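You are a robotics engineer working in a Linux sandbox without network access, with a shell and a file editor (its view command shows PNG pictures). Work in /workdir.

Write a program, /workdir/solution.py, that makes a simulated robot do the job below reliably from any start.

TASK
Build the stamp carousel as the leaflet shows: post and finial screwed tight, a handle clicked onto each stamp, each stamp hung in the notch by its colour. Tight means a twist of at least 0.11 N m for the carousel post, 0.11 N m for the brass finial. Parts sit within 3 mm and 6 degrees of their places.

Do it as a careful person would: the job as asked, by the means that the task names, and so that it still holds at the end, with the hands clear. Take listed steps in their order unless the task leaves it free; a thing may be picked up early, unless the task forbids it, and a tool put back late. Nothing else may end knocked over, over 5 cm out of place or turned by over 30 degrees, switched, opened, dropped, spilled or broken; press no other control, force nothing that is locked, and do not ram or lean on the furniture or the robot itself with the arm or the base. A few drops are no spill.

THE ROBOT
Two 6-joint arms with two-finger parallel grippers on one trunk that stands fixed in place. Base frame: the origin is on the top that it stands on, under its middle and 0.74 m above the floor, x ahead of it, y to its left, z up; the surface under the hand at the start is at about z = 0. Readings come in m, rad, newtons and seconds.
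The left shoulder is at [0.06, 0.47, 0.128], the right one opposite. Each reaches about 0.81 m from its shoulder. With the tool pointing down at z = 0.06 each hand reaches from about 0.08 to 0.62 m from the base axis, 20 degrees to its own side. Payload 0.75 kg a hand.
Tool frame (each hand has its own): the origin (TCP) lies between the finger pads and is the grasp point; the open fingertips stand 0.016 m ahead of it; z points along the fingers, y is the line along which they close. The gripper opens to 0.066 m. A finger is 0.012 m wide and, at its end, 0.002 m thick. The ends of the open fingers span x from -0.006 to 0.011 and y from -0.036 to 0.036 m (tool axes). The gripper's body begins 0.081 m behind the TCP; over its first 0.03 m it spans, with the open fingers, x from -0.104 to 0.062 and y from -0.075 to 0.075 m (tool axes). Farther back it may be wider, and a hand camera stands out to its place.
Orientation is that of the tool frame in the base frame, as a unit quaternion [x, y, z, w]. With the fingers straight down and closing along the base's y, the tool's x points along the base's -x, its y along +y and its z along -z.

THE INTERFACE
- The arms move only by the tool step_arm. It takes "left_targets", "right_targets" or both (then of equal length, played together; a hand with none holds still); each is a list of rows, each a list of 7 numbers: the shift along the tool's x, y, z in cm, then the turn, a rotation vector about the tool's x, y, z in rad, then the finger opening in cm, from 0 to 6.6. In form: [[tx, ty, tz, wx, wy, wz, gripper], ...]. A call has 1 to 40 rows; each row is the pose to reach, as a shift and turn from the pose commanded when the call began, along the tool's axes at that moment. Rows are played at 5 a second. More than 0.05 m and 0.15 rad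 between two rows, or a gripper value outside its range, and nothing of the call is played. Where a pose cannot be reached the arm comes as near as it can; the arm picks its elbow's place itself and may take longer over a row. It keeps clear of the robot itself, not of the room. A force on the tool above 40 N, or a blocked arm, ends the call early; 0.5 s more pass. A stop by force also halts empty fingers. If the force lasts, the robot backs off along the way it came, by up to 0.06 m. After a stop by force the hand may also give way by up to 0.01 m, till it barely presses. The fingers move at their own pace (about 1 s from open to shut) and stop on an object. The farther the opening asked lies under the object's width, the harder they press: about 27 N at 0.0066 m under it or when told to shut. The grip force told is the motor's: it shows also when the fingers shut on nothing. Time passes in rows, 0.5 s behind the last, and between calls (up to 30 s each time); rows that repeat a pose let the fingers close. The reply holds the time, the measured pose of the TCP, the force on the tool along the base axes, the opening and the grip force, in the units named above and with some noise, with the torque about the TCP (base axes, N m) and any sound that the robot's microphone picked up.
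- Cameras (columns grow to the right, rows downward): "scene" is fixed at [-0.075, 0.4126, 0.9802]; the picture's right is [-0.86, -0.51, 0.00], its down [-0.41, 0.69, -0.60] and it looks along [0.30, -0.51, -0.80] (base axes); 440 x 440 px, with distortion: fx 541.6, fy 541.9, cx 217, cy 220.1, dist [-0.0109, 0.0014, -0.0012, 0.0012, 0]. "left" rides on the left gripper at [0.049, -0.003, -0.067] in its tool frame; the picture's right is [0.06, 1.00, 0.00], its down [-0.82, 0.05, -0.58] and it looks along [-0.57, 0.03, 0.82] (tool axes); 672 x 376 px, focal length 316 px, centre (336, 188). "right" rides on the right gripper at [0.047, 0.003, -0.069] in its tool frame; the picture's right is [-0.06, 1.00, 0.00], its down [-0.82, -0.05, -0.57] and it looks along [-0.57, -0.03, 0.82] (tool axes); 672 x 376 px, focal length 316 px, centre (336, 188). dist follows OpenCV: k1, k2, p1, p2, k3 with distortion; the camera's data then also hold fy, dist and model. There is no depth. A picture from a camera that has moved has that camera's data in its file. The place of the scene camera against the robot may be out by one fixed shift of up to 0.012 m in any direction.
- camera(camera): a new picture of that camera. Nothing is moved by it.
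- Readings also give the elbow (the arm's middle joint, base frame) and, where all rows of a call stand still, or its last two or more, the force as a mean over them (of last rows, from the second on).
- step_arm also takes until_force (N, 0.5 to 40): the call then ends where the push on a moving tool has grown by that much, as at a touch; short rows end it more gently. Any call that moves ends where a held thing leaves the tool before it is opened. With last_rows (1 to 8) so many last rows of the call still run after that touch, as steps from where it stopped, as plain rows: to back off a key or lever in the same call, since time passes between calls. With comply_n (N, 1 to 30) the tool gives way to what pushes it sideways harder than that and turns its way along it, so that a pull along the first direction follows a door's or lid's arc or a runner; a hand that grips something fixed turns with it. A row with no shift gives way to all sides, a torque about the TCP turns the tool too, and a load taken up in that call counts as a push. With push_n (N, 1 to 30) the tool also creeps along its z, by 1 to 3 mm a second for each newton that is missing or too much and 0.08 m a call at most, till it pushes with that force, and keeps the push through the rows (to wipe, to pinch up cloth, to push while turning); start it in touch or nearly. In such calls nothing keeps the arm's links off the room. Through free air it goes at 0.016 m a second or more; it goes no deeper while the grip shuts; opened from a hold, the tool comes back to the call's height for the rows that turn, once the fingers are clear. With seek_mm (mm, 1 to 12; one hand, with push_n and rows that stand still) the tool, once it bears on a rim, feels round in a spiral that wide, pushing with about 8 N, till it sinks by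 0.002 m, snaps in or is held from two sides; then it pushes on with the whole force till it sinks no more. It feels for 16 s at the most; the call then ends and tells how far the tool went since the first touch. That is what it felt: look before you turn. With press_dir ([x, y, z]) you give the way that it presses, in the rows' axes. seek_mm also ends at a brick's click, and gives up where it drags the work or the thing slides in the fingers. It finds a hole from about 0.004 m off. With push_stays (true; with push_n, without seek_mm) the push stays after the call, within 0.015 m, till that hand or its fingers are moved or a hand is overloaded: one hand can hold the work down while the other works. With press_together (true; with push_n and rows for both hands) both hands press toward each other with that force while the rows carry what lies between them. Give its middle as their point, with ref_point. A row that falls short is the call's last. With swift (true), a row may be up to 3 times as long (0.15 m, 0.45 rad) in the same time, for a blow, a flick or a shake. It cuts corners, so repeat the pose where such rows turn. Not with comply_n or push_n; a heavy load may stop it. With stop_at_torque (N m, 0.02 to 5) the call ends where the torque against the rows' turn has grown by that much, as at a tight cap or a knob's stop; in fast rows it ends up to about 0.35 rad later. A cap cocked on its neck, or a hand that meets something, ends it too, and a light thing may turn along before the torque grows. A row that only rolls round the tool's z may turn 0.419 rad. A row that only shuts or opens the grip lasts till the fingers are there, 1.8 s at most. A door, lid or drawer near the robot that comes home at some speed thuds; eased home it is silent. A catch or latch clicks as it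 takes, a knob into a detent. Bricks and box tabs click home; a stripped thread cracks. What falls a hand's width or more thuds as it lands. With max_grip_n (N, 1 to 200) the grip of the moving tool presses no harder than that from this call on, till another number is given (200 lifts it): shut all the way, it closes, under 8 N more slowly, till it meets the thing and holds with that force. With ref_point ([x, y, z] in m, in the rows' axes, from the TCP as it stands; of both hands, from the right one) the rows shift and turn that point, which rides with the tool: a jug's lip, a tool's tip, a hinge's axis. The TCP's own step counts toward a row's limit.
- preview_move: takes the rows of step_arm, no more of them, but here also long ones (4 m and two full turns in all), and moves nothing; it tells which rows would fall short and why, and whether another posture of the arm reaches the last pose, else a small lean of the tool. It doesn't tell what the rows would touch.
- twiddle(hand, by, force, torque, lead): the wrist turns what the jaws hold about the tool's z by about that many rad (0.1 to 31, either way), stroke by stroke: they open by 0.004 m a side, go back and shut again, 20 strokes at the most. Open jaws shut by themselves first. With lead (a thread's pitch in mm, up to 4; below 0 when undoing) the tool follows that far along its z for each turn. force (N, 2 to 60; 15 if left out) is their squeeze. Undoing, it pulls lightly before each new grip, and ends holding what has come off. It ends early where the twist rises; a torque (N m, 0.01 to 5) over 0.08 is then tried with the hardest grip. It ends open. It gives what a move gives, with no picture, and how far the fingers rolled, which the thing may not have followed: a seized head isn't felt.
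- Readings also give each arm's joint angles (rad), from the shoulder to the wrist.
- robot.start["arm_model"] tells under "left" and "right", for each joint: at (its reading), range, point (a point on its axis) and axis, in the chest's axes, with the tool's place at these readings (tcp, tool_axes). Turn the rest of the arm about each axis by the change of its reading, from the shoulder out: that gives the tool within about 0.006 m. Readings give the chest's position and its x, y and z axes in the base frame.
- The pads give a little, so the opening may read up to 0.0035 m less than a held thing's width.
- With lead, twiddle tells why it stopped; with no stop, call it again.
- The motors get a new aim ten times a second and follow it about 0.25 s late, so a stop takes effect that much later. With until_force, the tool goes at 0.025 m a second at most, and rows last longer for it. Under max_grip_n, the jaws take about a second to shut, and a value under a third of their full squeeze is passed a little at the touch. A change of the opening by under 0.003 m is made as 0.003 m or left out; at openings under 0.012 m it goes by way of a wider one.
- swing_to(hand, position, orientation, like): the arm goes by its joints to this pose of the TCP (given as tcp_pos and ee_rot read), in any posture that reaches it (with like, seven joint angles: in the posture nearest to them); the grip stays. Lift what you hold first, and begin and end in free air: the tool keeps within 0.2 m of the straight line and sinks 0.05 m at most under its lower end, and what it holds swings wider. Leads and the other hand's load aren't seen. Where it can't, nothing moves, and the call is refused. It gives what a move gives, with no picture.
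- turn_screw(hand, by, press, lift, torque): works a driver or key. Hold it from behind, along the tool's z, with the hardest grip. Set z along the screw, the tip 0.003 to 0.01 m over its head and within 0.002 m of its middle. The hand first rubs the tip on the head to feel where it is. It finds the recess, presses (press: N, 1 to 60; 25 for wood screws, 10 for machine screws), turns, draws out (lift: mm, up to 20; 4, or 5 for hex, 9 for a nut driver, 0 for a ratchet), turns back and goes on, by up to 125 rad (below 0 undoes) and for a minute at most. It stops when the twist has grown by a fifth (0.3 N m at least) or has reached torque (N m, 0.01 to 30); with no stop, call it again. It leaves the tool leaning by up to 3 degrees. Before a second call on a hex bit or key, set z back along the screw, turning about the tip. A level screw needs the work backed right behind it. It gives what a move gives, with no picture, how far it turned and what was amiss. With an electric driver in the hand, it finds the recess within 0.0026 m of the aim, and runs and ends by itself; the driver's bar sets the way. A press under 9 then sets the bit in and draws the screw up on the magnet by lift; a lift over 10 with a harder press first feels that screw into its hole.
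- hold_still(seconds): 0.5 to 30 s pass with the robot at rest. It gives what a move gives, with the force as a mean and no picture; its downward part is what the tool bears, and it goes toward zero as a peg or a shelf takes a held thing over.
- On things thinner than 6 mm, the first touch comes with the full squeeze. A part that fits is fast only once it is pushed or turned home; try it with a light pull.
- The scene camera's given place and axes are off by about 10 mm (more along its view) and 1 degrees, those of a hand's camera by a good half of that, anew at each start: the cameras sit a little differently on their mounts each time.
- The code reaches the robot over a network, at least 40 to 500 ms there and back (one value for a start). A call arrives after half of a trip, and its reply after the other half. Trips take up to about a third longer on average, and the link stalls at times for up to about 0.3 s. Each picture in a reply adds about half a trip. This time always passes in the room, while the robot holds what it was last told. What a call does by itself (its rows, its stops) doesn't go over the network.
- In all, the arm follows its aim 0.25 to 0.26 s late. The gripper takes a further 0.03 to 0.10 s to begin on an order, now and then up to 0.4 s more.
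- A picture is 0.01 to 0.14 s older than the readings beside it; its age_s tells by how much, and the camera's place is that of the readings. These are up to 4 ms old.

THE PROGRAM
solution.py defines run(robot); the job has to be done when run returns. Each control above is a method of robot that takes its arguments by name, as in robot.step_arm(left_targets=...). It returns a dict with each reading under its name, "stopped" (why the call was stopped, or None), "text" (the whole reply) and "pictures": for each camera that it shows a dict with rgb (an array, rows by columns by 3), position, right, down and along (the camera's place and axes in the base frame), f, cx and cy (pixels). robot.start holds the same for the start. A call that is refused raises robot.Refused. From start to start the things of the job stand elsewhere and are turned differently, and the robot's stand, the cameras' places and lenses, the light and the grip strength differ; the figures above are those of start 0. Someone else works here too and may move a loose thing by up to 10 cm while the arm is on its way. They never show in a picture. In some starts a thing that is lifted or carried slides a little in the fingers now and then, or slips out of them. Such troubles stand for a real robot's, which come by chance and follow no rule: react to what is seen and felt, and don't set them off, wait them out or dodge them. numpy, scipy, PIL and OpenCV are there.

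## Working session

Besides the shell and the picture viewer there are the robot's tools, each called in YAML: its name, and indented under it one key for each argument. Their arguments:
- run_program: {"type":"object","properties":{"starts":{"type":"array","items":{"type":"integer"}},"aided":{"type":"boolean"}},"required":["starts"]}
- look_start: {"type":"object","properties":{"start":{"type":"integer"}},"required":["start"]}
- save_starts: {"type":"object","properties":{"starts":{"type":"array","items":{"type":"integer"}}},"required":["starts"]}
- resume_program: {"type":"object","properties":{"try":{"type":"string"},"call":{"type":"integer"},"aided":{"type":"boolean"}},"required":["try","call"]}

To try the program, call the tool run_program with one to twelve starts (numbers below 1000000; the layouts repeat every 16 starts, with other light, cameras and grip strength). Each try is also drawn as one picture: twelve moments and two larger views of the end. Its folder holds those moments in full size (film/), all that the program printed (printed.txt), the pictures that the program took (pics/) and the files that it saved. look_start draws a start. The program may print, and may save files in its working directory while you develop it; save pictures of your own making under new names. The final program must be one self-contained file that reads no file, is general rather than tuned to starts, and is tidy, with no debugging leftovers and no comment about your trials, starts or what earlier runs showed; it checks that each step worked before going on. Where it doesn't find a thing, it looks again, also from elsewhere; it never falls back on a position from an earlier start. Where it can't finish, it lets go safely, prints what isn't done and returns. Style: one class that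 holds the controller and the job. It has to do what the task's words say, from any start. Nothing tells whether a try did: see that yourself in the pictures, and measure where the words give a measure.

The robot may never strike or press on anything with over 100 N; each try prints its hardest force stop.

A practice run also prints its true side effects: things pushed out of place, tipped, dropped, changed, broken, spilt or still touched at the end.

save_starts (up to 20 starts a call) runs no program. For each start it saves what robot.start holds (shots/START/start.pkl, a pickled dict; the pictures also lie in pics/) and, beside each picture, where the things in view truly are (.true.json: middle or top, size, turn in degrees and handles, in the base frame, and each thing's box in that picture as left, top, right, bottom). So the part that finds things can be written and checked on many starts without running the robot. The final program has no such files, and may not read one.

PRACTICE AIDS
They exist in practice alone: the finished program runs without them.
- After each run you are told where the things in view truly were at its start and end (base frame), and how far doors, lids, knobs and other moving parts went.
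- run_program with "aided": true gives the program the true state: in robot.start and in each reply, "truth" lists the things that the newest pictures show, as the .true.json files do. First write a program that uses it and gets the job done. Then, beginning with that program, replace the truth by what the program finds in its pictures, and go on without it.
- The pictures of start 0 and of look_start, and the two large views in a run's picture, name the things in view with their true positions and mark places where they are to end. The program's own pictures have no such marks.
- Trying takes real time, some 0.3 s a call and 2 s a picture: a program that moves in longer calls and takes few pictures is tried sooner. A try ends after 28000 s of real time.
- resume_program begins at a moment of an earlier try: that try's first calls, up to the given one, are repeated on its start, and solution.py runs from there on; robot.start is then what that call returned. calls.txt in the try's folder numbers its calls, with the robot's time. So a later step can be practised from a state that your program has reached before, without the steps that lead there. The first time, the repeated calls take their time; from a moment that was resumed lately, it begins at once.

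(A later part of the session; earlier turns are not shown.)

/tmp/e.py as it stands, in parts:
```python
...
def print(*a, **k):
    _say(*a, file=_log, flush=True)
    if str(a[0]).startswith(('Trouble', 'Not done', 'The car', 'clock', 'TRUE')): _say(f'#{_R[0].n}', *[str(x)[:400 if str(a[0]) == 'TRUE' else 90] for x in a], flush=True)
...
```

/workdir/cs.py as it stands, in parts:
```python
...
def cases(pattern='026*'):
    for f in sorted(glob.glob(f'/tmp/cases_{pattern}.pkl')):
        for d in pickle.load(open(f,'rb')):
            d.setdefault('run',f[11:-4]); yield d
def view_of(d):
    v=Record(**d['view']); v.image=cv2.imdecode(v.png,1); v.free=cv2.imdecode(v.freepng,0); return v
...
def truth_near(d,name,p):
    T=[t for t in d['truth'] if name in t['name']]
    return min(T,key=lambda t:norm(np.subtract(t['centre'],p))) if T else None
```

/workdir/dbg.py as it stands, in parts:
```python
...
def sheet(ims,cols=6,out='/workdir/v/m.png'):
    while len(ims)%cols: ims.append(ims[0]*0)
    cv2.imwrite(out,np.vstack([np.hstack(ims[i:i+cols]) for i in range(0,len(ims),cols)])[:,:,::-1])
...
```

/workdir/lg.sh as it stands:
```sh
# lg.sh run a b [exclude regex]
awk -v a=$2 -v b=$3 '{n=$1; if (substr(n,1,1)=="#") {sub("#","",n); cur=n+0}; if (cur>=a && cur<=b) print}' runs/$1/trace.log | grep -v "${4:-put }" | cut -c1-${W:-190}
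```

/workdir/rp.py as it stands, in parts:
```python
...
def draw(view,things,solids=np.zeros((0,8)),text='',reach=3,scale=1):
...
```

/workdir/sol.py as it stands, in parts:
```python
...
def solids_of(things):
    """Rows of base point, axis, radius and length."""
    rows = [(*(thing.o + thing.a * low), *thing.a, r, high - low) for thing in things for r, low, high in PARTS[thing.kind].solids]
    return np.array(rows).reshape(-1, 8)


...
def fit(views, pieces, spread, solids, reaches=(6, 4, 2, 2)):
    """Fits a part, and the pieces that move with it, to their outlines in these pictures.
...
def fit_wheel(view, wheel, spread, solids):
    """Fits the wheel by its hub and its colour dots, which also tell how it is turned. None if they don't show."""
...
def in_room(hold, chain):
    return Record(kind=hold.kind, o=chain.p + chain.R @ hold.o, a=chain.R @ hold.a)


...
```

```bash
cd /workdir; cat rp.py cs.py replay.py tr.py mk.py
```

```text
"""offline look at a run: R=Run('026_start0'); c=R.state(99); v=R.view(c,108)"""
import pickle,glob,dev
from sol import *
import sol
from dbg import crop,sheet
np.set_printoptions(precision=1,suppress=True,linewidth=220)
class Run:
    def __init__(s,name):
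        s.name=name; s.L=[]
        with open(f'/workdir/runs/{name}/log.pkl','rb') as f:
            while True:
                try: s.L.append(pickle.load(f))
                except Exception: break
    def state(s,n):
        fs=sorted(glob.glob(f'/workdir/runs/{s.name}/state*.pkl')); f=[x for x in fs if int(x[-8:-4])<=n][-1]
        c=Carousel.__new__(Carousel); vars(c).update(pickle.load(open(f,'rb'))); return c
    def at(s,c,i):
        j=i
        while 'right_joint angles' not in s.L[j][2]: j-=1
        c.read(s.L[j][2])
    def view(s,c,i):
        n,k,r=s.L[i]; assert n=='camera',n
        s.at(c,i); import copy; r=dev.unpack(copy.deepcopy(r)); c.robot=Record(camera=lambda camera:r)
        return c.snap(c.left if k['camera']=='left' else c.right)
    def truth(s,i,name):
        while True:
            t=[t for t in s.L[i][2].get('truth',[]) if name in t['name']]
            if t: return t
            i-=1
def draw(view,things,solids=np.zeros((0,8)),text='',reach=3,scale=1):
    im=cv2.resize(view.image,None,fx=scale,fy=scale,interpolation=cv2.INTER_CUBIC); free=cv2.resize(view.free,None,fx=scale,fy=scale)
    im[(free==0)&(np.indices(free.shape).sum(0)%8==0)]=(255,255,0)
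    for th in things:
        P,N=outline(PARTS[th.kind].profile,th.o,th.a,view.eye,.003); u=project(view,P); n=unit((N@view.R)[:,:2]); sh=in_view(view,u)&~hidden(P,view.eye,solids)
        off,con,inn=edges(view,u,n,PARTS[th.kind].paint,reach)
        for p,e,s,c in zip(u*scale+(scale-1)/2,(u+n*off[:,None])*scale+(scale-1)/2,sh,con):
            if s: cv2.circle(im,tuple(int(i) for i in p.round()),1,(255,0,255),-1); cv2.circle(im,tuple(int(i) for i in e.round()),1,(0,255,255) if c>.5 else (0,0,255),-1)
    im=im[::-1,::-1].copy(); cv2.putText(im,text,(2,12),0,.42,(255,255,255),3); cv2.putText(im,text,(2,12),0,.42,(0,0,0),1); return im
import sys,types,pickle,glob
from rp import *
sys.modules.setdefault('old',sol)
def cases(pattern='026*'):
    for f in sorted(glob.glob(f'/tmp/cases_{pattern}.pkl')):
        for d in pickle.load(open(f,'rb')):
            d.setdefault('run',f[11:-4]); yield d
def view_of(d):
    v=Record(**d['view']); v.image=cv2.imdecode(v.png,1); v.free=cv2.imdecode(v.freepng,0); return v
def holder(d):
    c=Carousel.__new__(Carousel); v=view_of(d)
    h=Record(**vars(d['last'])); h.first=Record(**vars(d['first'])); h.thing=Record(block=d['block'] and Record(kind=d['block'])); v.arm=Record(held=h,name=v.hand); return c,v
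def truth_near(d,name,p):
    T=[t for t in d['truth'] if name in t['name']]
    return min(T,key=lambda t:norm(np.subtract(t['centre'],p))) if T else None
"""replay.py run : replays a run with its own solution.py and saves every measure_hold / spot case to /tmp/cases_<run>.pkl"""
import sys,pickle,copy,dev,types,numpy as np,os
name=sys.argv[1]; src=open(f'/workdir/runs/{name}/solution.py').read(); tail=src[src.index('SCRIPT='):] if 'SCRIPT=' in src else ''
src=src.split('# ======== development trace')[0]; M=types.ModuleType('old'); exec(src,M.__dict__); exec(tail.split('SCRIPT=',1)[0]+'' ,M.__dict__) if 0 else None
import re
SCRIPT=eval(re.findall(r'^SCRIPT=(.*)$',open(f'/workdir/runs/{name}/solution.py').read(),re.M)[-1]); RESUME=eval(re.findall(r'^RESUME=(.*)$',open(f'/workdir/runs/{name}/solution.py').read(),re.M)[-1])
class End(BaseException): pass
class Fake:
    class Refused(Exception): pass
    def __init__(s):
        s.f=open(f'/workdir/runs/{name}/log.pkl','rb'); s.n=0; s.truth=[]; s.start=dev.unpack(pickle.load(s.f)[2])
    def __getattr__(s,call):
        def f(**kw):
            try: n,k,r=pickle.load(s.f)
            except Exception: raise End()
            s.n+=1
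            if n!=call: print('diverged at',s.n,n,call); raise End()
            s.truth=r.get('truth') or s.truth
            return dev.unpack(r)
        return f
R=Fake(); c=M.Carousel(R); cases=[]
import cv2
def light(v):
    d={k:x for k,x in vars(v).items() if k not in('arm','image','free','sightings')}; d=copy.deepcopy(d); d['hand']=v.arm.name; d['png']=cv2.imencode('.png',v.image)[1]; d['freepng']=cv2.imencode('.png',v.free)[1]; return d
def plain(t): return t and M.Record(kind=t.kind,o=np.array(t.o),a=np.array(t.a))
mh=M.Carousel.measure_hold; sp=M.Carousel.spot
def measure_hold(self,view):
    h=view.arm.held; d=dict(what='hold',n=R.n,view=light(view),first=plain(h.first),last=plain(h),block=h.thing.block and h.thing.block.kind,truth=R.truth,things=[plain(t) for t in self.things],yaw=self.wheel_yaw)
    r=mh(self,view); d['result']=plain(r); cases.append(d); return r
def spot(self,view,thing):
    d=dict(what='spot',n=R.n,view=light(view),thing=plain(thing),held=[plain(h) for h in self.load(view.arm)],truth=R.truth,things=[plain(t) for t in self.things if t is not thing],yaw=self.wheel_yaw,result=None); cases.append(d)
    r=sp(self,view,thing); d['result']=plain(r); return r
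M.Carousel.measure_hold=measure_hold; M.Carousel.spot=spot
try:
    if RESUME: vars(c).update(pickle.load(open(RESUME,'rb'))); c.read(R.start); c.survey=lambda:None
    exec(SCRIPT,M.__dict__,dict(c=c))
except End: pass
pickle.dump(cases,open(f'/tmp/cases_{name}.pkl','wb')); print(name,R.n,len(cases))
import dev,sys
L=dev.load(f'runs/{sys.argv[1]}/log.pkl'); a,b=map(int,sys.argv[2:4])
for i,(n,k,r) in enumerate(L):
    if a<=i<=b: print(i,n[:4],r.get('clock',''),r.get('right_torque',''),r.get('right_joint angles',[0])[-1],r.get('right_gripper_force',''),[(t['name'][-6:],t['centre'],t['yaw'],t['tilt']) for t in r.get('truth',[]) if any(x in t['name'] for x in sys.argv[4:])])
"""mk.py [script [state]] -> solution.py with the trace; mk.py final -> clean"""
import sys,build
s=open('/workdir/sol.py').read()
if sys.argv[1:]!=['final']:
    s+=open('/workdir/trace.txt').read()+f'SCRIPT={(sys.argv[1:] or ["c.run()"])[0]!r}\nRESUME={(sys.argv[2:] or [""])[0]!r}\n'
open('/workdir/solution.py','w').write(s); compile(s,'solution.py','exec')
```

```bash
cd /workdir; for r in 0 1 12 14 15; do echo == $r; cat runs/027_start$r/printed.txt | cut -c1-120; done; echo == 13; head -30 runs/027_start13/printed.txt | cut -c1-120; df -h /workdir | tail -1
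```

```text
== 0
#309 Trouble: the wheel is not where it was
#370 Trouble: the wheel is not where it was
#526 Trouble: the wheel is not where it was
#664 Trouble: the wheel is not where it was
#721 Trouble: the wheel is not where it was
#815 Trouble: the right arm cannot reach along a line
#889 Trouble: the right arm cannot reach along a line
#1186 Trouble: the handle could not be set down as planned
#1221 Trouble: no handle can be found
#1257 Trouble: no handle can be found
#1293 Trouble: no handle can be found
#1329 Trouble: no handle can be found
#1365 Trouble: no handle can be found
#1405 Trouble: no handle can be found
#1441 Trouble: no handle can be found
#1477 Trouble: no handle can be found
#1513 Trouble: no handle can be found
#1549 Trouble: no handle can be found
#1585 Trouble: no handle can be found
#1625 Trouble: no handle can be found
#1661 Trouble: no handle can be found
#1697 Trouble: no handle can be found
#1733 Trouble: no handle can be found
#1769 Trouble: no handle can be found
#1805 Trouble: no handle can be found
#1842 Not done: the pink stamp
#1843 TRUE red r57 t1 z-46 tilt0; gre r58 t-1 z-46 tilt0; blu r57 t-1 z-46 tilt0; pur r58 t0 z-46 tilt0
#1843 clock 2622.1 cpu 167 calls 1843
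== 1
#547 Trouble: the wheel is not where it was
#609 Trouble: the wheel is not where it was
#862 The carousel is built.
#863 TRUE red r57 t-0 z-46 tilt0; yel r57 t0 z-46 tilt0; gre r57 t-1 z-46 tilt0; blu r57 t-0 z-46 tilt0; pur r57 t0 z-46
#863 clock 1087.7 cpu 58 calls 863
== 12
#330 Trouble: the handle is not where it was
#434 Trouble: the fingers do not get down round the handle
#489 Trouble: the handle is not where it was
#616 Trouble: the handle is not where it was
#675 Trouble: the handle is not where it was
#740 Trouble: the wheel is not where it was
#855 Trouble: the handle is not where it was
#914 Trouble: the handle is not where it was
#1111 Trouble: the handle is not where it was
#1149 Trouble: the handle is not where it was
#1252 The carousel is built.
#1253 TRUE red r57 t-0 z-46 tilt0; blu r57 t-0 z-46 tilt0; pur r58 t1 z-46 tilt0; pin r57 t-0 z-46 tilt0
#1253 clock 1975.1 cpu 109 calls 1253
== 14
#85 Trouble: the foot is not where it was
#170 Trouble: the wheel is not where it was
#509 Trouble: the wheel is not where it was
#564 Trouble: the wheel is not where it was
#709 Trouble: the handle has slipped out of the hand
#858 Trouble: the wheel is not where it was
#1125 The carousel is built.
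#1126 TRUE blu r57 t-0 z-46 tilt0; pur r59 t0 z-46 tilt0; pin r58 t-0 z-46 tilt0
#1126 clock 1492.1 cpu 78 calls 1126
== 15
#138 Trouble: the wheel is not where it was
#242 Trouble: the right arm was stopped: out of reach
#279 Trouble: the right arm was stopped: out of reach
#318 Trouble: the right arm was stopped: out of reach
#357 Trouble: the right arm was stopped: out of reach
#394 Trouble: the right arm was stopped: out of reach
#433 Trouble: the right arm was stopped: out of reach
#470 Not done: the finial, the red stamp, the yellow stamp, the green stamp, the blue stamp, th
#471 TRUE 
#471 clock 664.4 cpu 44 calls 471
== 13
#570 Trouble: the wheel is not where it was
#643 Trouble: the wheel is not where it was
#697 Trouble: the wheel is not where it was
#752 Trouble: the wheel is not where it was
#807 Trouble: the wheel is not where it was
#860 Trouble: the wheel is not where it was
#981 Trouble: the wheel is not where it was
#1035 Trouble: the wheel is not where it was
#1087 Trouble: the wheel is not where it was
#1142 Trouble: the wheel is not where it was
#1197 Trouble: the wheel is not where it was
#1250 Trouble: the wheel is not where it was
#1333 Trouble: the right arm was stopped: stopped in row 3 (right hand): the force on the tool passed its
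#1373 Trouble: the right arm was stopped: stopped in row 2 (right hand): the force on the tool passed its
#1411 Trouble: the right arm was stopped: stopped in row 2 (right hand): the force on the tool passed its
#1451 Trouble: the right arm was stopped: stopped in row 2 (right hand): the force on the tool passed its
#1491 Trouble: the right arm was stopped: stopped in row 2 (right hand): the force on the tool passed its
#1529 Trouble: the right arm was stopped: stopped in row 2 (right hand): the force on the tool passed its
#1569 Trouble: the right arm was stopped: stopped in row 2 (right hand): the force on the tool passed its
#1609 Trouble: the right arm was stopped: stopped in row 2 (right hand): the force on the tool passed its
#1647 Trouble: the right arm was stopped: stopped in row 2 (right hand): the force on the tool passed its
#1687 Trouble: the right arm was stopped: stopped in row 2 (right hand): the force on the tool passed its
#1727 Trouble: the right arm was stopped: stopped in row 2 (right hand): the force on the tool passed its
#1765 Trouble: the right arm was stopped: stopped in row 2 (right hand): the force on the tool passed its
#1803 Trouble: the wheel is not where it was
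#1841 Trouble: the wheel is not where it was
#1877 Trouble: the wheel is not where it was
#1915 Trouble: the wheel is not where it was
#1953 Trouble: the wheel is not where it was
#1989 Trouble: the wheel is not where it was
/dev/vda        252G  6.8G   75G   9% /
```

```bash
cd /workdir; export OMP_NUM_THREADS=1 OPENBLAS_NUM_THREADS=1; (timeout 560 python3 replay.py 027_start0 > /tmp/r0.txt 2>&1; timeout 300 python3 replay.py 027_start15 >/tmp/r15.txt 2>&1) & (timeout 250 python3 replay.py 027_start1 >/tmp/r1.txt 2>&1; timeout 250 python3 replay.py 027_start12 > /tmp/r12.txt 2>&1; timeout 200 python3 replay.py 027_start14 > /tmp/r14.txt 2>&1) ; wait; tail -n1 /tmp/r0.txt /tmp/r1.txt /tmp/r12.txt /tmp/r14.txt /tmp/r15.txt; cat e3.py; cat trace.txt
```

```text
==> /tmp/r0.txt <==
027_start0 1842 282

==> /tmp/r1.txt <==
027_start1 862 227

==> /tmp/r12.txt <==
027_start12 1252 256

==> /tmp/r14.txt <==
027_start14 1125 246

==> /tmp/r15.txt <==
027_start15 470 49
from cs import *
ims=[]; last=None
for d in cases():
    if d['what']=='hold' and d['first'].kind=='wheel':
        v=view_of(d); frame=np.kron(np.eye(2),v.chain.R); g=in_room(d['last'],v.chain); g0=Record(kind='wheel',o=v.chain.p+v.chain.R@hold_of('wheel').o,a=-v.chain.R[:,2])
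        r=fit_wheel(v,g0,frame*np.square([.003,.001,.003,.03,.1,.3])@frame.T,np.zeros((0,8))); t=truth_near(d,'wheel',g.o)
        if d['n']%3==0 or not last or d['n']-last>12: print(d['run'][-1],d['n'],'hold',r and f"{(r.o+r.a*.012-t['centre'])*1e3} old {(d['result'].o+UP*.012-t['centre'])*1e3} tilt {np.degrees(np.arccos(r.a[2])):.1f}/{t['tilt']} yaw {wrap(r.yaw-np.radians(t['yaw']-90))*57.3:.1f} s{r.score:.2f} v{r.shown:.1f} inhand {(r.o+r.a*.017-v.chain.p)@v.chain.R*1e3}")
        if not last or abs(d['n']-last)>12: ims.append(draw(v,r.pieces,text=str(d['n'])))
        last=d['n']
    if d['what']=='spot' and d['thing'].kind=='wheel':
        v=view_of(d); S=np.r_[solids_of(d['things']),solids_of(in_room(h,v.chain) for h in d['held'])]
        r=fit_wheel(v,d['thing'],[.003,.003,.0015,.01,.01,.3],S); t=truth_near(d,'wheel',d['thing'].o)
        if d['n']%3==0 or d['result'] is None: print(d['run'][-1],d['n'],'spot',[h.kind for h in d['held']],r and f"{(r.o+r.a*.012-t['centre'])*1e3} old {((d['result'] or d['thing']).o+UP*.012-t['centre'])*1e3} yaw {wrap(r.yaw-np.radians(t['yaw']-90))*57.3:.1f} s{r.score:.2f} v{r.shown:.1f}")
        if d['result'] is None and r: ims.append(draw(v,r.pieces,S,text=str(d['n'])))
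print(len(ims)); sheet([cv2.resize(i,None,fx=.66,fy=.66,interpolation=cv2.INTER_AREA) for i in ims[::2][:12]],3)


# ======== development trace (not part of the final program)
import pickle as _pk, time as _tm, traceback as _tb
_log = open('trace.log', 'w'); _say = print
def print(*a, **k):
    _say(*a, file=_log, flush=True)
    if str(a[0]).startswith(('Trouble', 'Not done', 'The car', 'clock', 'TRUE')): _say(f'#{_R[0].n}', *[str(x)[:400 if str(a[0]) == 'TRUE' else 90] for x in a], flush=True)
_R = []
np.set_printoptions(precision=1, suppress=True, linewidth=250, sign=' ')
class _Rec:
    def __init__(s, robot):
        s.r = robot; s.start = robot.start; s.Refused = robot.Refused; s.f = open('log.pkl', 'wb'); s.n = 0; s.truth = []; s.dump('start', {}, robot.start); _R.append(s)
    def dump(s, n, k, r):
        r = dict(r); pics = {}
        for key, p in (r.get('pictures') or {}).items():
            p = dict(p); p['png'] = cv2.imencode('.png', p.pop('rgb')[:, :, ::-1])[1].tobytes(); pics[key] = p
        r['pictures'] = pics; _pk.dump((n, k, r), s.f); s.f.flush()
    def __getattr__(s, name):
        def call(**kw):
            s.n += 1; r = getattr(s.r, name)(**kw); s.dump(name, kw, r); s.truth = r.get('truth') or s.truth
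            if name != 'camera':
                t = r['text'].split('chest axes')[-1].split('\n')[1:] + [l for l in r['text'].split('\n') if 'out of reach' in l]; t = [l for l in t if not l.startswith('truth') and not l.startswith('stops so far')]
                if t: print(f'      #{s.n} TEXT', ' / '.join(t)[:330])
            return r
        return call
_depth = [0]
def _t(x):
    if isinstance(x, np.ndarray): return str(x * 1e3) if x.shape == (3,) else ''
    if isinstance(x, (float, np.floating)): return f'{x * 1e3:.1f}'
    if isinstance(x, list): return '[' + ','.join(_t(y) for y in x) + ']'
    if hasattr(x, 'image'): return ''
    if hasattr(x, 'shoulder'): return x.name[0].upper()
    if hasattr(x, 'hold'): return f'{x.arm.name[0].upper()} {_t(x.place)} lean{np.degrees(x.hold.lean):.0f} skew{x.hold.skew} price{x.hold.price:.1f} c{x.cost:.1f} open{x.opening * 1e3:.0f}'
    if hasattr(x, 'kind'): return f'{x.kind}{x.o * 1e3}' + (f'a{x.a * 100}' if x.a[2] < .9995 else '') + (f's{x.score:.2f}/{x.shown:.1f}' if hasattr(x, 'score') else '')
    return '' if x is None else str(x)
def _wrap(name, before, after=None):
    f = getattr(Carousel, name)
    def g(self, *a, **k):
        head = lambda: f"{'  ' * _depth[0]}#{self.robot.n} t{self.reply['clock']:.0f} {name} " + ' '.join(_t(x) for x in a)
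        if before:
            print(head(), flush=True)
        _depth[0] += 1
        try: r = f(self, *a, **k)
        finally: _depth[0] -= 1
        if after: print(head(), '->', after(self, a, r), flush=True)
        return r
    setattr(Carousel, name, g)
def _ckpt(name):
    f = getattr(Carousel, name)
    def g(self, *a):
        _pk.dump({k: v for k, v in vars(self).items() if k != 'robot'}, open(f'state{self.robot.n:04d}.pkl', 'wb')); return f(self, *a)
    setattr(Carousel, name, g)
_res = lambda c, a, r: _t(r)
for _n in 'survey clear_foot screw_on put_wheel_on make_stamp hang add_stamp free_hands review click screw tighten insert thread_wheel slide_in relocate set_down let_go pick inspect forget check_seat'.split(): _wrap(_n, True)
for _n in 'spot lower settle release'.split(): _wrap(_n, False, _res)
_wrap('measure_hold', False, lambda c, a, r: f'{_t(r)} in hand {(a[0].arm.held.o + a[0].arm.held.a * PARTS[r.kind].grasp[0]) * 1e3} w{a[0].arm.width * 1e3:.1f} {"" if a[0].arm.held.seen else "UNSEEN"}')
_wrap('put', False, lambda c, a, r: '')
def _true(c):
    T = c.robot.truth; w = [t for t in T if 'wheel' in t['name']]; out = []
    for k, colour in enumerate(COLOURS):
        for t in T:
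            if w and t['name'] == colour + ' stamp block' and t['centre'][2] > .04:
                d = (np.subtract(t['centre'], w[0]['centre'])) @ rot_z(np.radians(w[0]['yaw'] - 90 + 60 * k)) * 1e3
                out.append(f"{colour[:3]} r{d[0]:.0f} t{d[1]:.0f} z{d[2]:.0f} tilt{t.get('tilt')}")
    return '; '.join(out)
_wrap('check_notches', False, lambda c, a, r: f'yaw {np.degrees(c.wheel_yaw):.1f} ' + ' '.join(f"{h.block.kind[:3]}:{int(h.done)}" + (f"{_t(Record(kind='', o=(core_of(f) - core_of(h)) * FLAT, a=f.a, score=f.score, shown=f.shown))}" if f else '') for h in c.handles if h.seat is not None for f in [c.refit(a[0], h, .008, (10, 6, 3, 2))]) + ' TRUE ' + _true(c))
_wrap('roll', False, lambda c, a, r: f"q5 {a[0].q[5]:.2f} tq {c.reply['right_torque'][2]} {true_chain(a[0], a[0].q).p * 1e3} F{c.reply['right_contact_force']} w{a[0].width * 1e3:.1f}")
_wrap('press', False, lambda c, a, r: f"{true_chain(a[0], a[0].q).p * 1e3} F{c.reply[a[0].name + '_contact_force']}")
for _n in 'screw_on put_wheel_on inspect make_stamp hang click free_hands'.split(): _ckpt(_n)
def run(robot):
    c = Carousel(_Rec(robot)); t0 = _tm.process_time()
    try:
        if RESUME:
            vars(c).update(_pk.load(open(RESUME, 'rb'))); c.read(robot.start); c.survey = lambda: None
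        exec(SCRIPT)
    except Exception: _tb.print_exc(); _tb.print_exc(file=_log)
    if robot.start.get('truth'): c.robot.camera(camera='scene'); print('TRUE', _true(c))
    print('clock', c.reply['clock'], 'cpu', round(_tm.process_time() - t0), 'calls', c.robot.n)
```

```bash
cd /workdir; export OMP_NUM_THREADS=1 OPENBLAS_NUM_THREADS=1; cat > f1.py <<'E'
from cs import *
wrap=lambda a:(a+np.pi)%(2*np.pi)-np.pi
ims=[]
for d in cases('027*'):
    if d['what']=='spot' and d['thing'].kind=='wheel' and d['result'] is None:
        v=view_of(d); S=np.r_[solids_of(d['things']),solids_of(in_room(h,v.chain) for h in d['held'])]
        r=fit_wheel(v,d['thing'],[.003,.003,.001,.016,.016,.3],S); t=truth_near(d,'wheel',d['thing'].o)
        print(d['run'][4:],d['n'],'spot',[h.kind for h in d['held']],d['thing'].o*1e3,t['centre'],r and f"{(r.o+r.a*.012-t['centre'])*1e3} yaw {wrap(r.yaw-np.radians(t['yaw']-90))*57.3:.1f} s{r.score:.2f} v{r.shown:.1f}")
        ims.append(draw(v,r.pieces if r else [d['thing']],S,text=d['run'][4:]+' '+str(d['n'])))
print(len(ims)); sheet([cv2.resize(i,None,fx=.75,fy=.75,interpolation=cv2.INTER_AREA) for i in ims[:15]],3)
E
python3 f1.py
```

```text
start0 309 spot ['handle', 'red'] [ 268.4 -176.    96. ] [0.264, -0.175, 0.108] None
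start0 370 spot ['handle', 'red'] [ 268.4 -176.    96. ] [0.264, -0.175, 0.108] None
start0 526 spot ['handle', 'yellow'] [ 268.4 -176.    96. ] [0.264, -0.176, 0.108] None
start0 664 spot ['handle', 'green'] [ 268.4 -176.    96. ] [0.264, -0.175, 0.108] None
start0 721 spot ['handle', 'green'] [ 268.4 -176.    96. ] [0.264, -0.175, 0.108] None
start1 547 spot ['handle', 'blue'] [ 342.6 -209.6   96. ] [0.341, -0.211, 0.108] None
start1 609 spot ['handle', 'blue'] [ 342.6 -209.6   96. ] [0.341, -0.211, 0.108] None
start12 740 spot ['handle', 'green'] [ 337.8 -133.9   96. ] [0.335, -0.134, 0.108] [1.2 0.2 0.8] yaw 3.3 s0.46 v1.7
start14 170 spot [] [ 352.6 -431.     0. ] [0.405, -0.435, 0.012] None
start14 509 spot ['handle', 'yellow'] [ 374.7 -139.2   96. ] [0.372, -0.139, 0.108] None
start14 564 spot ['handle', 'yellow'] [ 374.7 -139.2   96. ] [0.373, -0.139, 0.108] None
start14 858 spot ['handle', 'blue'] [ 374.7 -139.2   96. ] [0.373, -0.139, 0.108] None
start15 138 spot [] [ 370.  -341.9    0. ] [0.386, -0.395, 0.012] [-19.3  53.7   0.1] yaw 110.0 s0.29 v5.7
13
```

View /workdir/v/m.png

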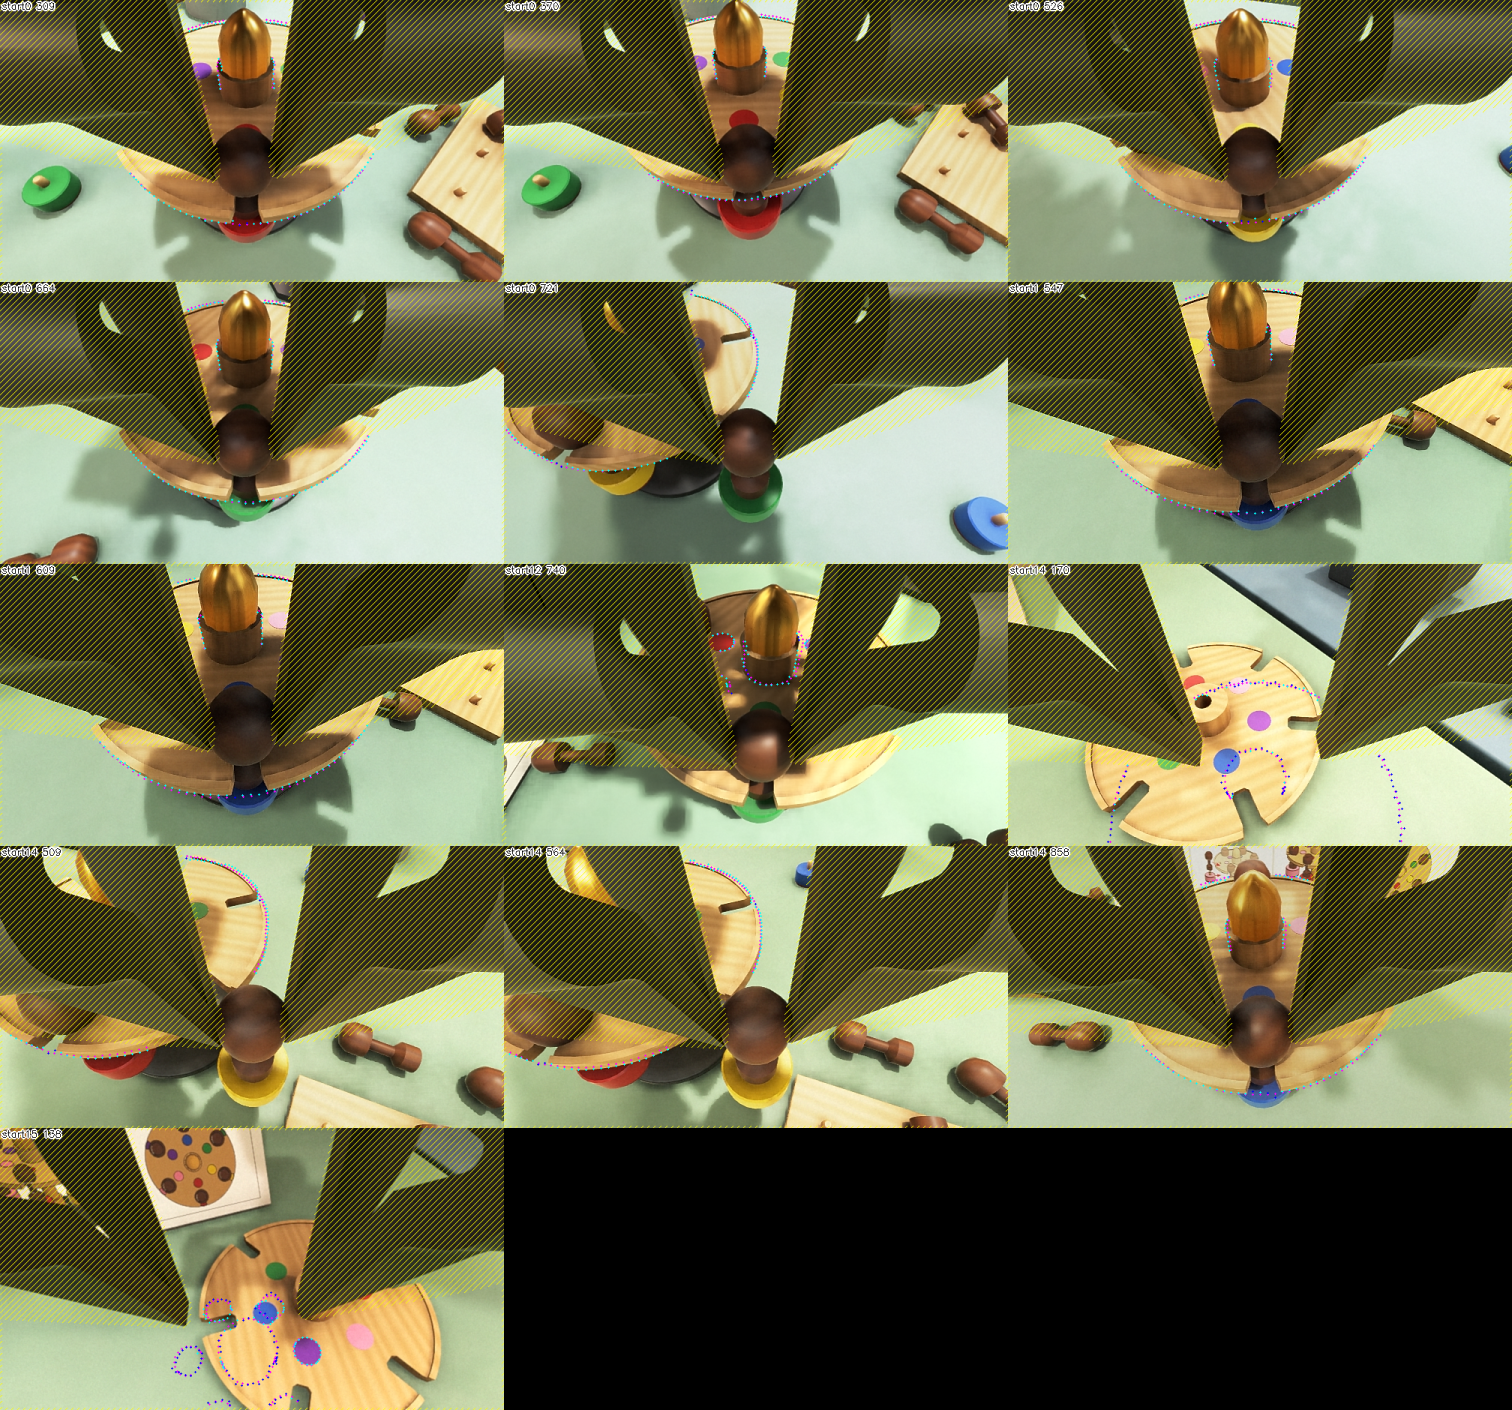

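```bash
cd /workdir; export OMP_NUM_THREADS=1 OPENBLAS_NUM_THREADS=1; cat > f2.py <<'E'
from cs import *
ims=[]
for d in cases('027*'):
    if d['what']=='spot' and d['thing'].kind!='wheel' and d['result'] is None:
        v=view_of(d); S=np.r_[solids_of(d['things']),solids_of(in_room(h,v.chain) for h in d['held'])]; th=d['thing']
        r=fit([v],[th],[.003,.003,.001]+[.05]*3,S,(8,5,3,2)); t=truth_near(d,th.kind,th.o)
        print(d['run'][4:],d['n'],'spot',th.kind,[h.kind for h in d['held']],th.o*1e3,th.a*100,t['centre'],t['tilt'],r and f" s{r.score:.2f} v{r.shown:.1f}")
        ims.append(draw(v,[th],S,text=d['run'][4:]+' '+str(d['n'])))
print(len(ims)); sheet([cv2.resize(i,None,fx=.75,fy=.75,interpolation=cv2.INTER_AREA) for i in ims[:15]],3)
E
python3 f2.py; bash lg.sh 027_start12 225 490 'put \|settle\|lower\|press\|roll' | head -120
```

```text
start12 330 spot handle [] [ 174.4 -198.8    0. ] [  0.   0. 100.] [0.172, -0.198, 0.028] 0  s0.43 v1.0
start12 489 spot handle [] [191.3 -51.7   0. ] [  0.   0. 100.] [0.189, -0.052, 0.028] 0  s0.38 v1.0
start12 616 spot handle [] [ 144.5 -216.3    0. ] [  0.   0. 100.] [0.143, -0.218, 0.028] 0  s0.40 v1.0
start12 675 spot handle [] [ 155.5 -314.7   19.7] [  0.   0. 100.] [0.154, -0.317, 0.048] 0  s0.48 v1.0
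start12 855 spot handle [] [ 204.8 -244.     0. ] [  0.   0. 100.] [0.202, -0.245, 0.028] 0  s0.49 v1.0
start12 914 spot handle [] [ 157.1 -125.8   19.7] [  0.   0. 100.] [0.157, -0.127, 0.048] 0  s0.40 v1.0
start12 1111 spot handle [] [ 220.6 -260.1    0. ] [  0.   0. 100.] [0.217, -0.26, 0.028] 0  s0.46 v1.0
start12 1149 spot handle [] [ 219.7 -259.5    0. ] [  0.   0. 100.] [0.217, -0.26, 0.028] 0  s0.46 v1.0
start14 85 spot foot [] [ 380.3 -142.    -0. ] [  0.  -0. 100.] [0.373, -0.142, 0.019] 0 None
9
    #227 t327 spot  wheel[ 337.8 -133.9   96. ] -> wheel[ 337.2 -133.9   96.3]s0.91/3.1
    #236 t343 spot  wheel[ 337.8 -133.9   96. ] -> wheel[ 337.1 -134.1   96.4]s0.89/3.1
    #245 t358 spot  wheel[ 337.8 -133.9   96. ] -> wheel[ 337.1 -134.3   96.2]s0.90/3.1
    #255 t374 spot  wheel[ 337.8 -133.9   96. ] -> wheel[ 337.1 -134.    96.4]s0.95/3.1
    #265 t390 spot  wheel[ 337.8 -133.9   96. ] -> wheel[ 337.1 -134.4   95.7]s0.95/3.1
    #274 t405 spot  wheel[ 337.8 -133.9   96. ] -> wheel[ 337.2 -133.6   96.7]s0.93/3.1
    #283 t420 spot  wheel[ 337.8 -133.9   96. ] -> wheel[ 336.9 -134.3   96.1]s0.95/3.1
      #288 TEXT stopped in row 3 (right hand): the torque grew by the amount asked; the commanded pose is now the measured one
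    #288 t427 tighten finial[ 337.8 -133.9  126.5]
      #292 t431 spot  wheel[ 337.8 -133.9   96. ] -> wheel[ 337.5 -133.7   96.2]s0.93/3.2
  #307 t452 release R 50.0 finial[ 337.8 -133.9  120. ] -> finial[ 337.8 -133.9  120. ]
#308 t452 inspect 
    #310 t454 spot  wheel[ 337.8 -133.9   96. ] -> wheel[ 337.8 -133.6   95.5]s0.97/6.3
  #310 t454 check_notches  -> yaw -31.7  TRUE 
    #312 t459 spot  wheel[ 337.8 -133.9   96. ] -> wheel[ 337.2 -132.8   96. ]s0.82/6.2
  #312 t459 check_notches  -> yaw -31.7  TRUE 
#312 t459 add_stamp red[ 454.7 -261.1   -0. ]
  #312 t459 make_stamp red[ 454.7 -261.1   -0. ]
    #312 t459 relocate [handle[ 482.7   56.8   10.2],handle[ 482.7  112.1   10.1],handle[ 323.4   75.6   10.3]a[-13.5 -99.    4.8],handle[ 342.1   89.4   10.2]a[ 75.9 -64.9   6.2],handle[431
      #312 t459 pick R handle[ 482.7   56.8   10.2] lean40 skew0 price0.0 c0.4 open40
        #314 t465 spot  handle[ 482.1   56.    10.1] -> handle[ 482.1   55.7   10.5]s0.92/1.0
        #318 t471 forget handle[   -0.    -0. -1000.]
      #319 t472 set_down R True
        #321 t479 measure_hold  -> handle[ 175.3 -199.8   20.8] in hand [ 5.  -0.1  6.1] w23.2 
        #327 t487 release R 40.0 -> handle[ 174.4 -198.8   -0.1]
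    #328 t487 pick R handle[ 174.4 -198.8    0. ] lean0 skew0.0 price0.0 c0.0 open40
Trouble: the handle is not where it was
#330 t490 free_hands 
#332 t494 review 
  #366 t549 forget handle[ 173.9 -197.5    0.1]
#366 t549 add_stamp red[ 454.6 -261.    -0.1]
  #366 t549 make_stamp red[ 454.6 -261.    -0.1]
    #366 t549 pick R handle[ 174.2 -197.2    0. ] lean0 skew0.0 price0.0 c-0.4 open40
      #368 t554 spot  handle[ 174.2 -197.2    0. ] -> handle[ 174.5 -196.8    0.2]s0.51/1.0
      #371 t559 forget handle[   -0.    -0. -1000.]
    #372 t561 insert red[ 454.6 -261.    -0.1]
      #374 t566 measure_hold  -> handle[ 456.3 -265.2   45.1] in hand [ 3.   0.1  7.9] w23.2 
      #374 t566 spot  red[ 454.6 -261.    -0.1] -> red[ 455.2 -260.9   -0.1]s0.91/0.7
      #376 t567 measure_hold  -> handle[ 456.5 -261.5   37.8] in hand [ 3.   0.1  7.9] w23.2 
      #376 t567 spot  red[ 454.6 -261.    -0.1] -> red[ 455.8 -261.     0. ]s0.93/0.7
      #378 t569 measure_hold  -> handle[ 456.6 -260.1   32.8] in hand [ 3.   0.1  7.8] w23.2 
      #378 t569 spot  red[ 454.6 -261.    -0.1] -> red[ 455.8 -261.3   -0.2]s0.93/0.7
      #380 t571 measure_hold  -> handle[ 454.7 -260.4   32.5] in hand [ 3.   0.1  7.8] w23.2 
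      #380 t571 spot  red[ 454.6 -261.    -0.1] -> red[ 455.1 -260.9   -0.3]s0.91/0.7
      #382 t572 measure_hold  -> handle[ 454.9 -260.6   30.3] in hand [ 3.   0.1  7.8] w23.2 
      #382 t572 spot  red[ 454.6 -261.    -0.1] -> red[ 454.8 -261.3   -0.3]s0.92/0.7
      #388 t579 measure_hold  -> handle[ 455.3 -259.8   20.8] in hand [ 3.1  0.2  7.7] w23.2 
    #391 t583 release R 40.0 -> handle[ 455.3 -259.8   20.8]
  #391 t583 click handle[ 455.3 -259.8   19.7]
    #393 t585 spot  handle[ 455.4 -259.2   19.8] -> handle[ 455.8 -259.5   20.4]s0.64/1.0
      #401 TEXT heard: snap
  #403 t599 hang handle[ 455.4 -259.2   19.8]
    #403 t599 pick R handle[ 455.4 -259.2   19.8] lean0 skew0.0 price0.0 c-0.4 open40
      #405 t600 spot  handle[ 455.6 -259.7   19.8] -> handle[ 455.6 -259.9   19.8]s0.74/1.7
      #408 t605 forget handle[   -0.    -0. -1000.]
      #410 t606 measure_hold  -> handle[ 454.3 -260.7   44.5] in hand [ 3.   0.1  6.1] w23.2 
    #411 t608 slide_in handle[   -0.    -0. -1000.]
      #412 t608 measure_hold  -> handle[ 422.8 -186.1   74.3] in hand [ 3.   0.1  6.2] w23.2 
      #412 t608 spot  wheel[ 337.8 -133.9   96. ] -> wheel[ 336.8 -133.    96.5]s0.97/3.7
      #414 t610 measure_hold  -> handle[ 414.  -180.1   75.1] in hand [ 2.9  0.1  6.1] w23.2 
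      #414 t610 spot  wheel[ 337.8 -133.9   96. ] -> wheel[ 337.1 -133.4   96. ]s0.96/3.6
      #416 t612 measure_hold  -> handle[ 410.8 -178.1   75.7] in hand [ 3.   0.1  6.1] w23.2 
      #416 t612 spot  wheel[ 337.8 -133.9   96. ] -> wheel[ 337.4 -133.2   96.4]s0.98/3.5
      #418 t614 measure_hold  -> handle[ 397.2 -170.3   74.4] in hand [ 2.9  0.   6.2] w23.2 
      #418 t614 spot  wheel[ 337.8 -133.9   96. ] -> wheel[ 337.  -133.3   96.1]s0.92/2.9
      #420 t616 measure_hold  -> handle[ 386.4 -163.6   74.9] in hand [ 2.9 -0.   6.1] w23.2 
      #420 t616 spot  wheel[ 337.8 -133.9   96. ] -> wheel[ 337.2 -133.2   96.1]s0.81/2.0
    #426 t625 release R 40.0 -> handle[ 386.8 -163.6   67.1]
      #427 t625 spot  wheel[ 337.8 -133.9   96. ] -> wheel[ 337.1 -133.5   96. ]s0.87/4.5
    #427 t625 check_notches  -> yaw -30.2 red:1[-1.9  1.4 -0. ]s0.90/0.8 TRUE red r57 t-1 z-47 tilt1
#427 t625 add_stamp yellow[ 161.4 -119.8   -0.1]
  #427 t625 make_stamp yellow[ 161.4 -119.8   -0.1]
    #427 t625 relocate [handle[ 482.2  111.4   10.3],handle[ 323.4   75.2   10.1]a[-13.6 -98.9   5.3],handle[ 342.    89.     9.9]a[ 75.5 -65.2   7. ],handle[431.3  -7.9  19.4]a[ 77.5  62.8 
      #427 t625 pick L handle[ 482.2  111.4   10.3] lean0 skew0 price0.0 c0.0 open40
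        #430 t635 spot  handle[ 482.5  110.9   10.4] -> handle[ 482.8  110.2   10.1]s0.68/1.0
Trouble: the fingers do not get down round the handle
#434 t641 free_hands 
#436 t643 review 
  #469 t695 check_seat [,,,,,,,,,,,,,,,] handle[ 388.8 -163.7   66.8] [ 59.    0.   66.8]
    #469 t695 forget handle[ 388.8 -163.7   66.8]
#469 t695 add_stamp yellow[ 161.6 -119.8   -0. ]
  #469 t695 make_stamp yellow[ 161.6 -119.8   -0. ]
    #469 t695 relocate [handle[ 482.5  111.    10.5],handle[ 323.7   75.2   10.1]a[-13.7 -98.9   5.4],handle[ 342.4   89.     9.8]a[ 75.4 -65.2   7.2],handle[431.6  -8.   19.4]a[ 77.4  62.9 
      #469 t695 pick L handle[ 482.5  111.    10.5] lean0 skew0 price0.0 c-0.2 open40
        #472 t710 spot  handle[ 482.5  110.8   10.5] -> handle[ 482.3  110.6   10.1]s0.64/1.0
        #476 t716 forget handle[   -0.    -0. -1000.]
      #477 t718 set_down L True
        #479 t722 measure_hold  -> handle[191.9 -51.   20.2] in hand [ 3.3 -0.2  5.2] w23.2 
        #485 t730 release L 40.0 -> handle[191.3 -51.7   1.7]
    #486 t730 pick R handle[191.3 -51.7   0. ] lean0 skew0.0 price0.0 c-0.3 open40
Trouble: the handle is not where it was
#489 t742 free_hands 
```

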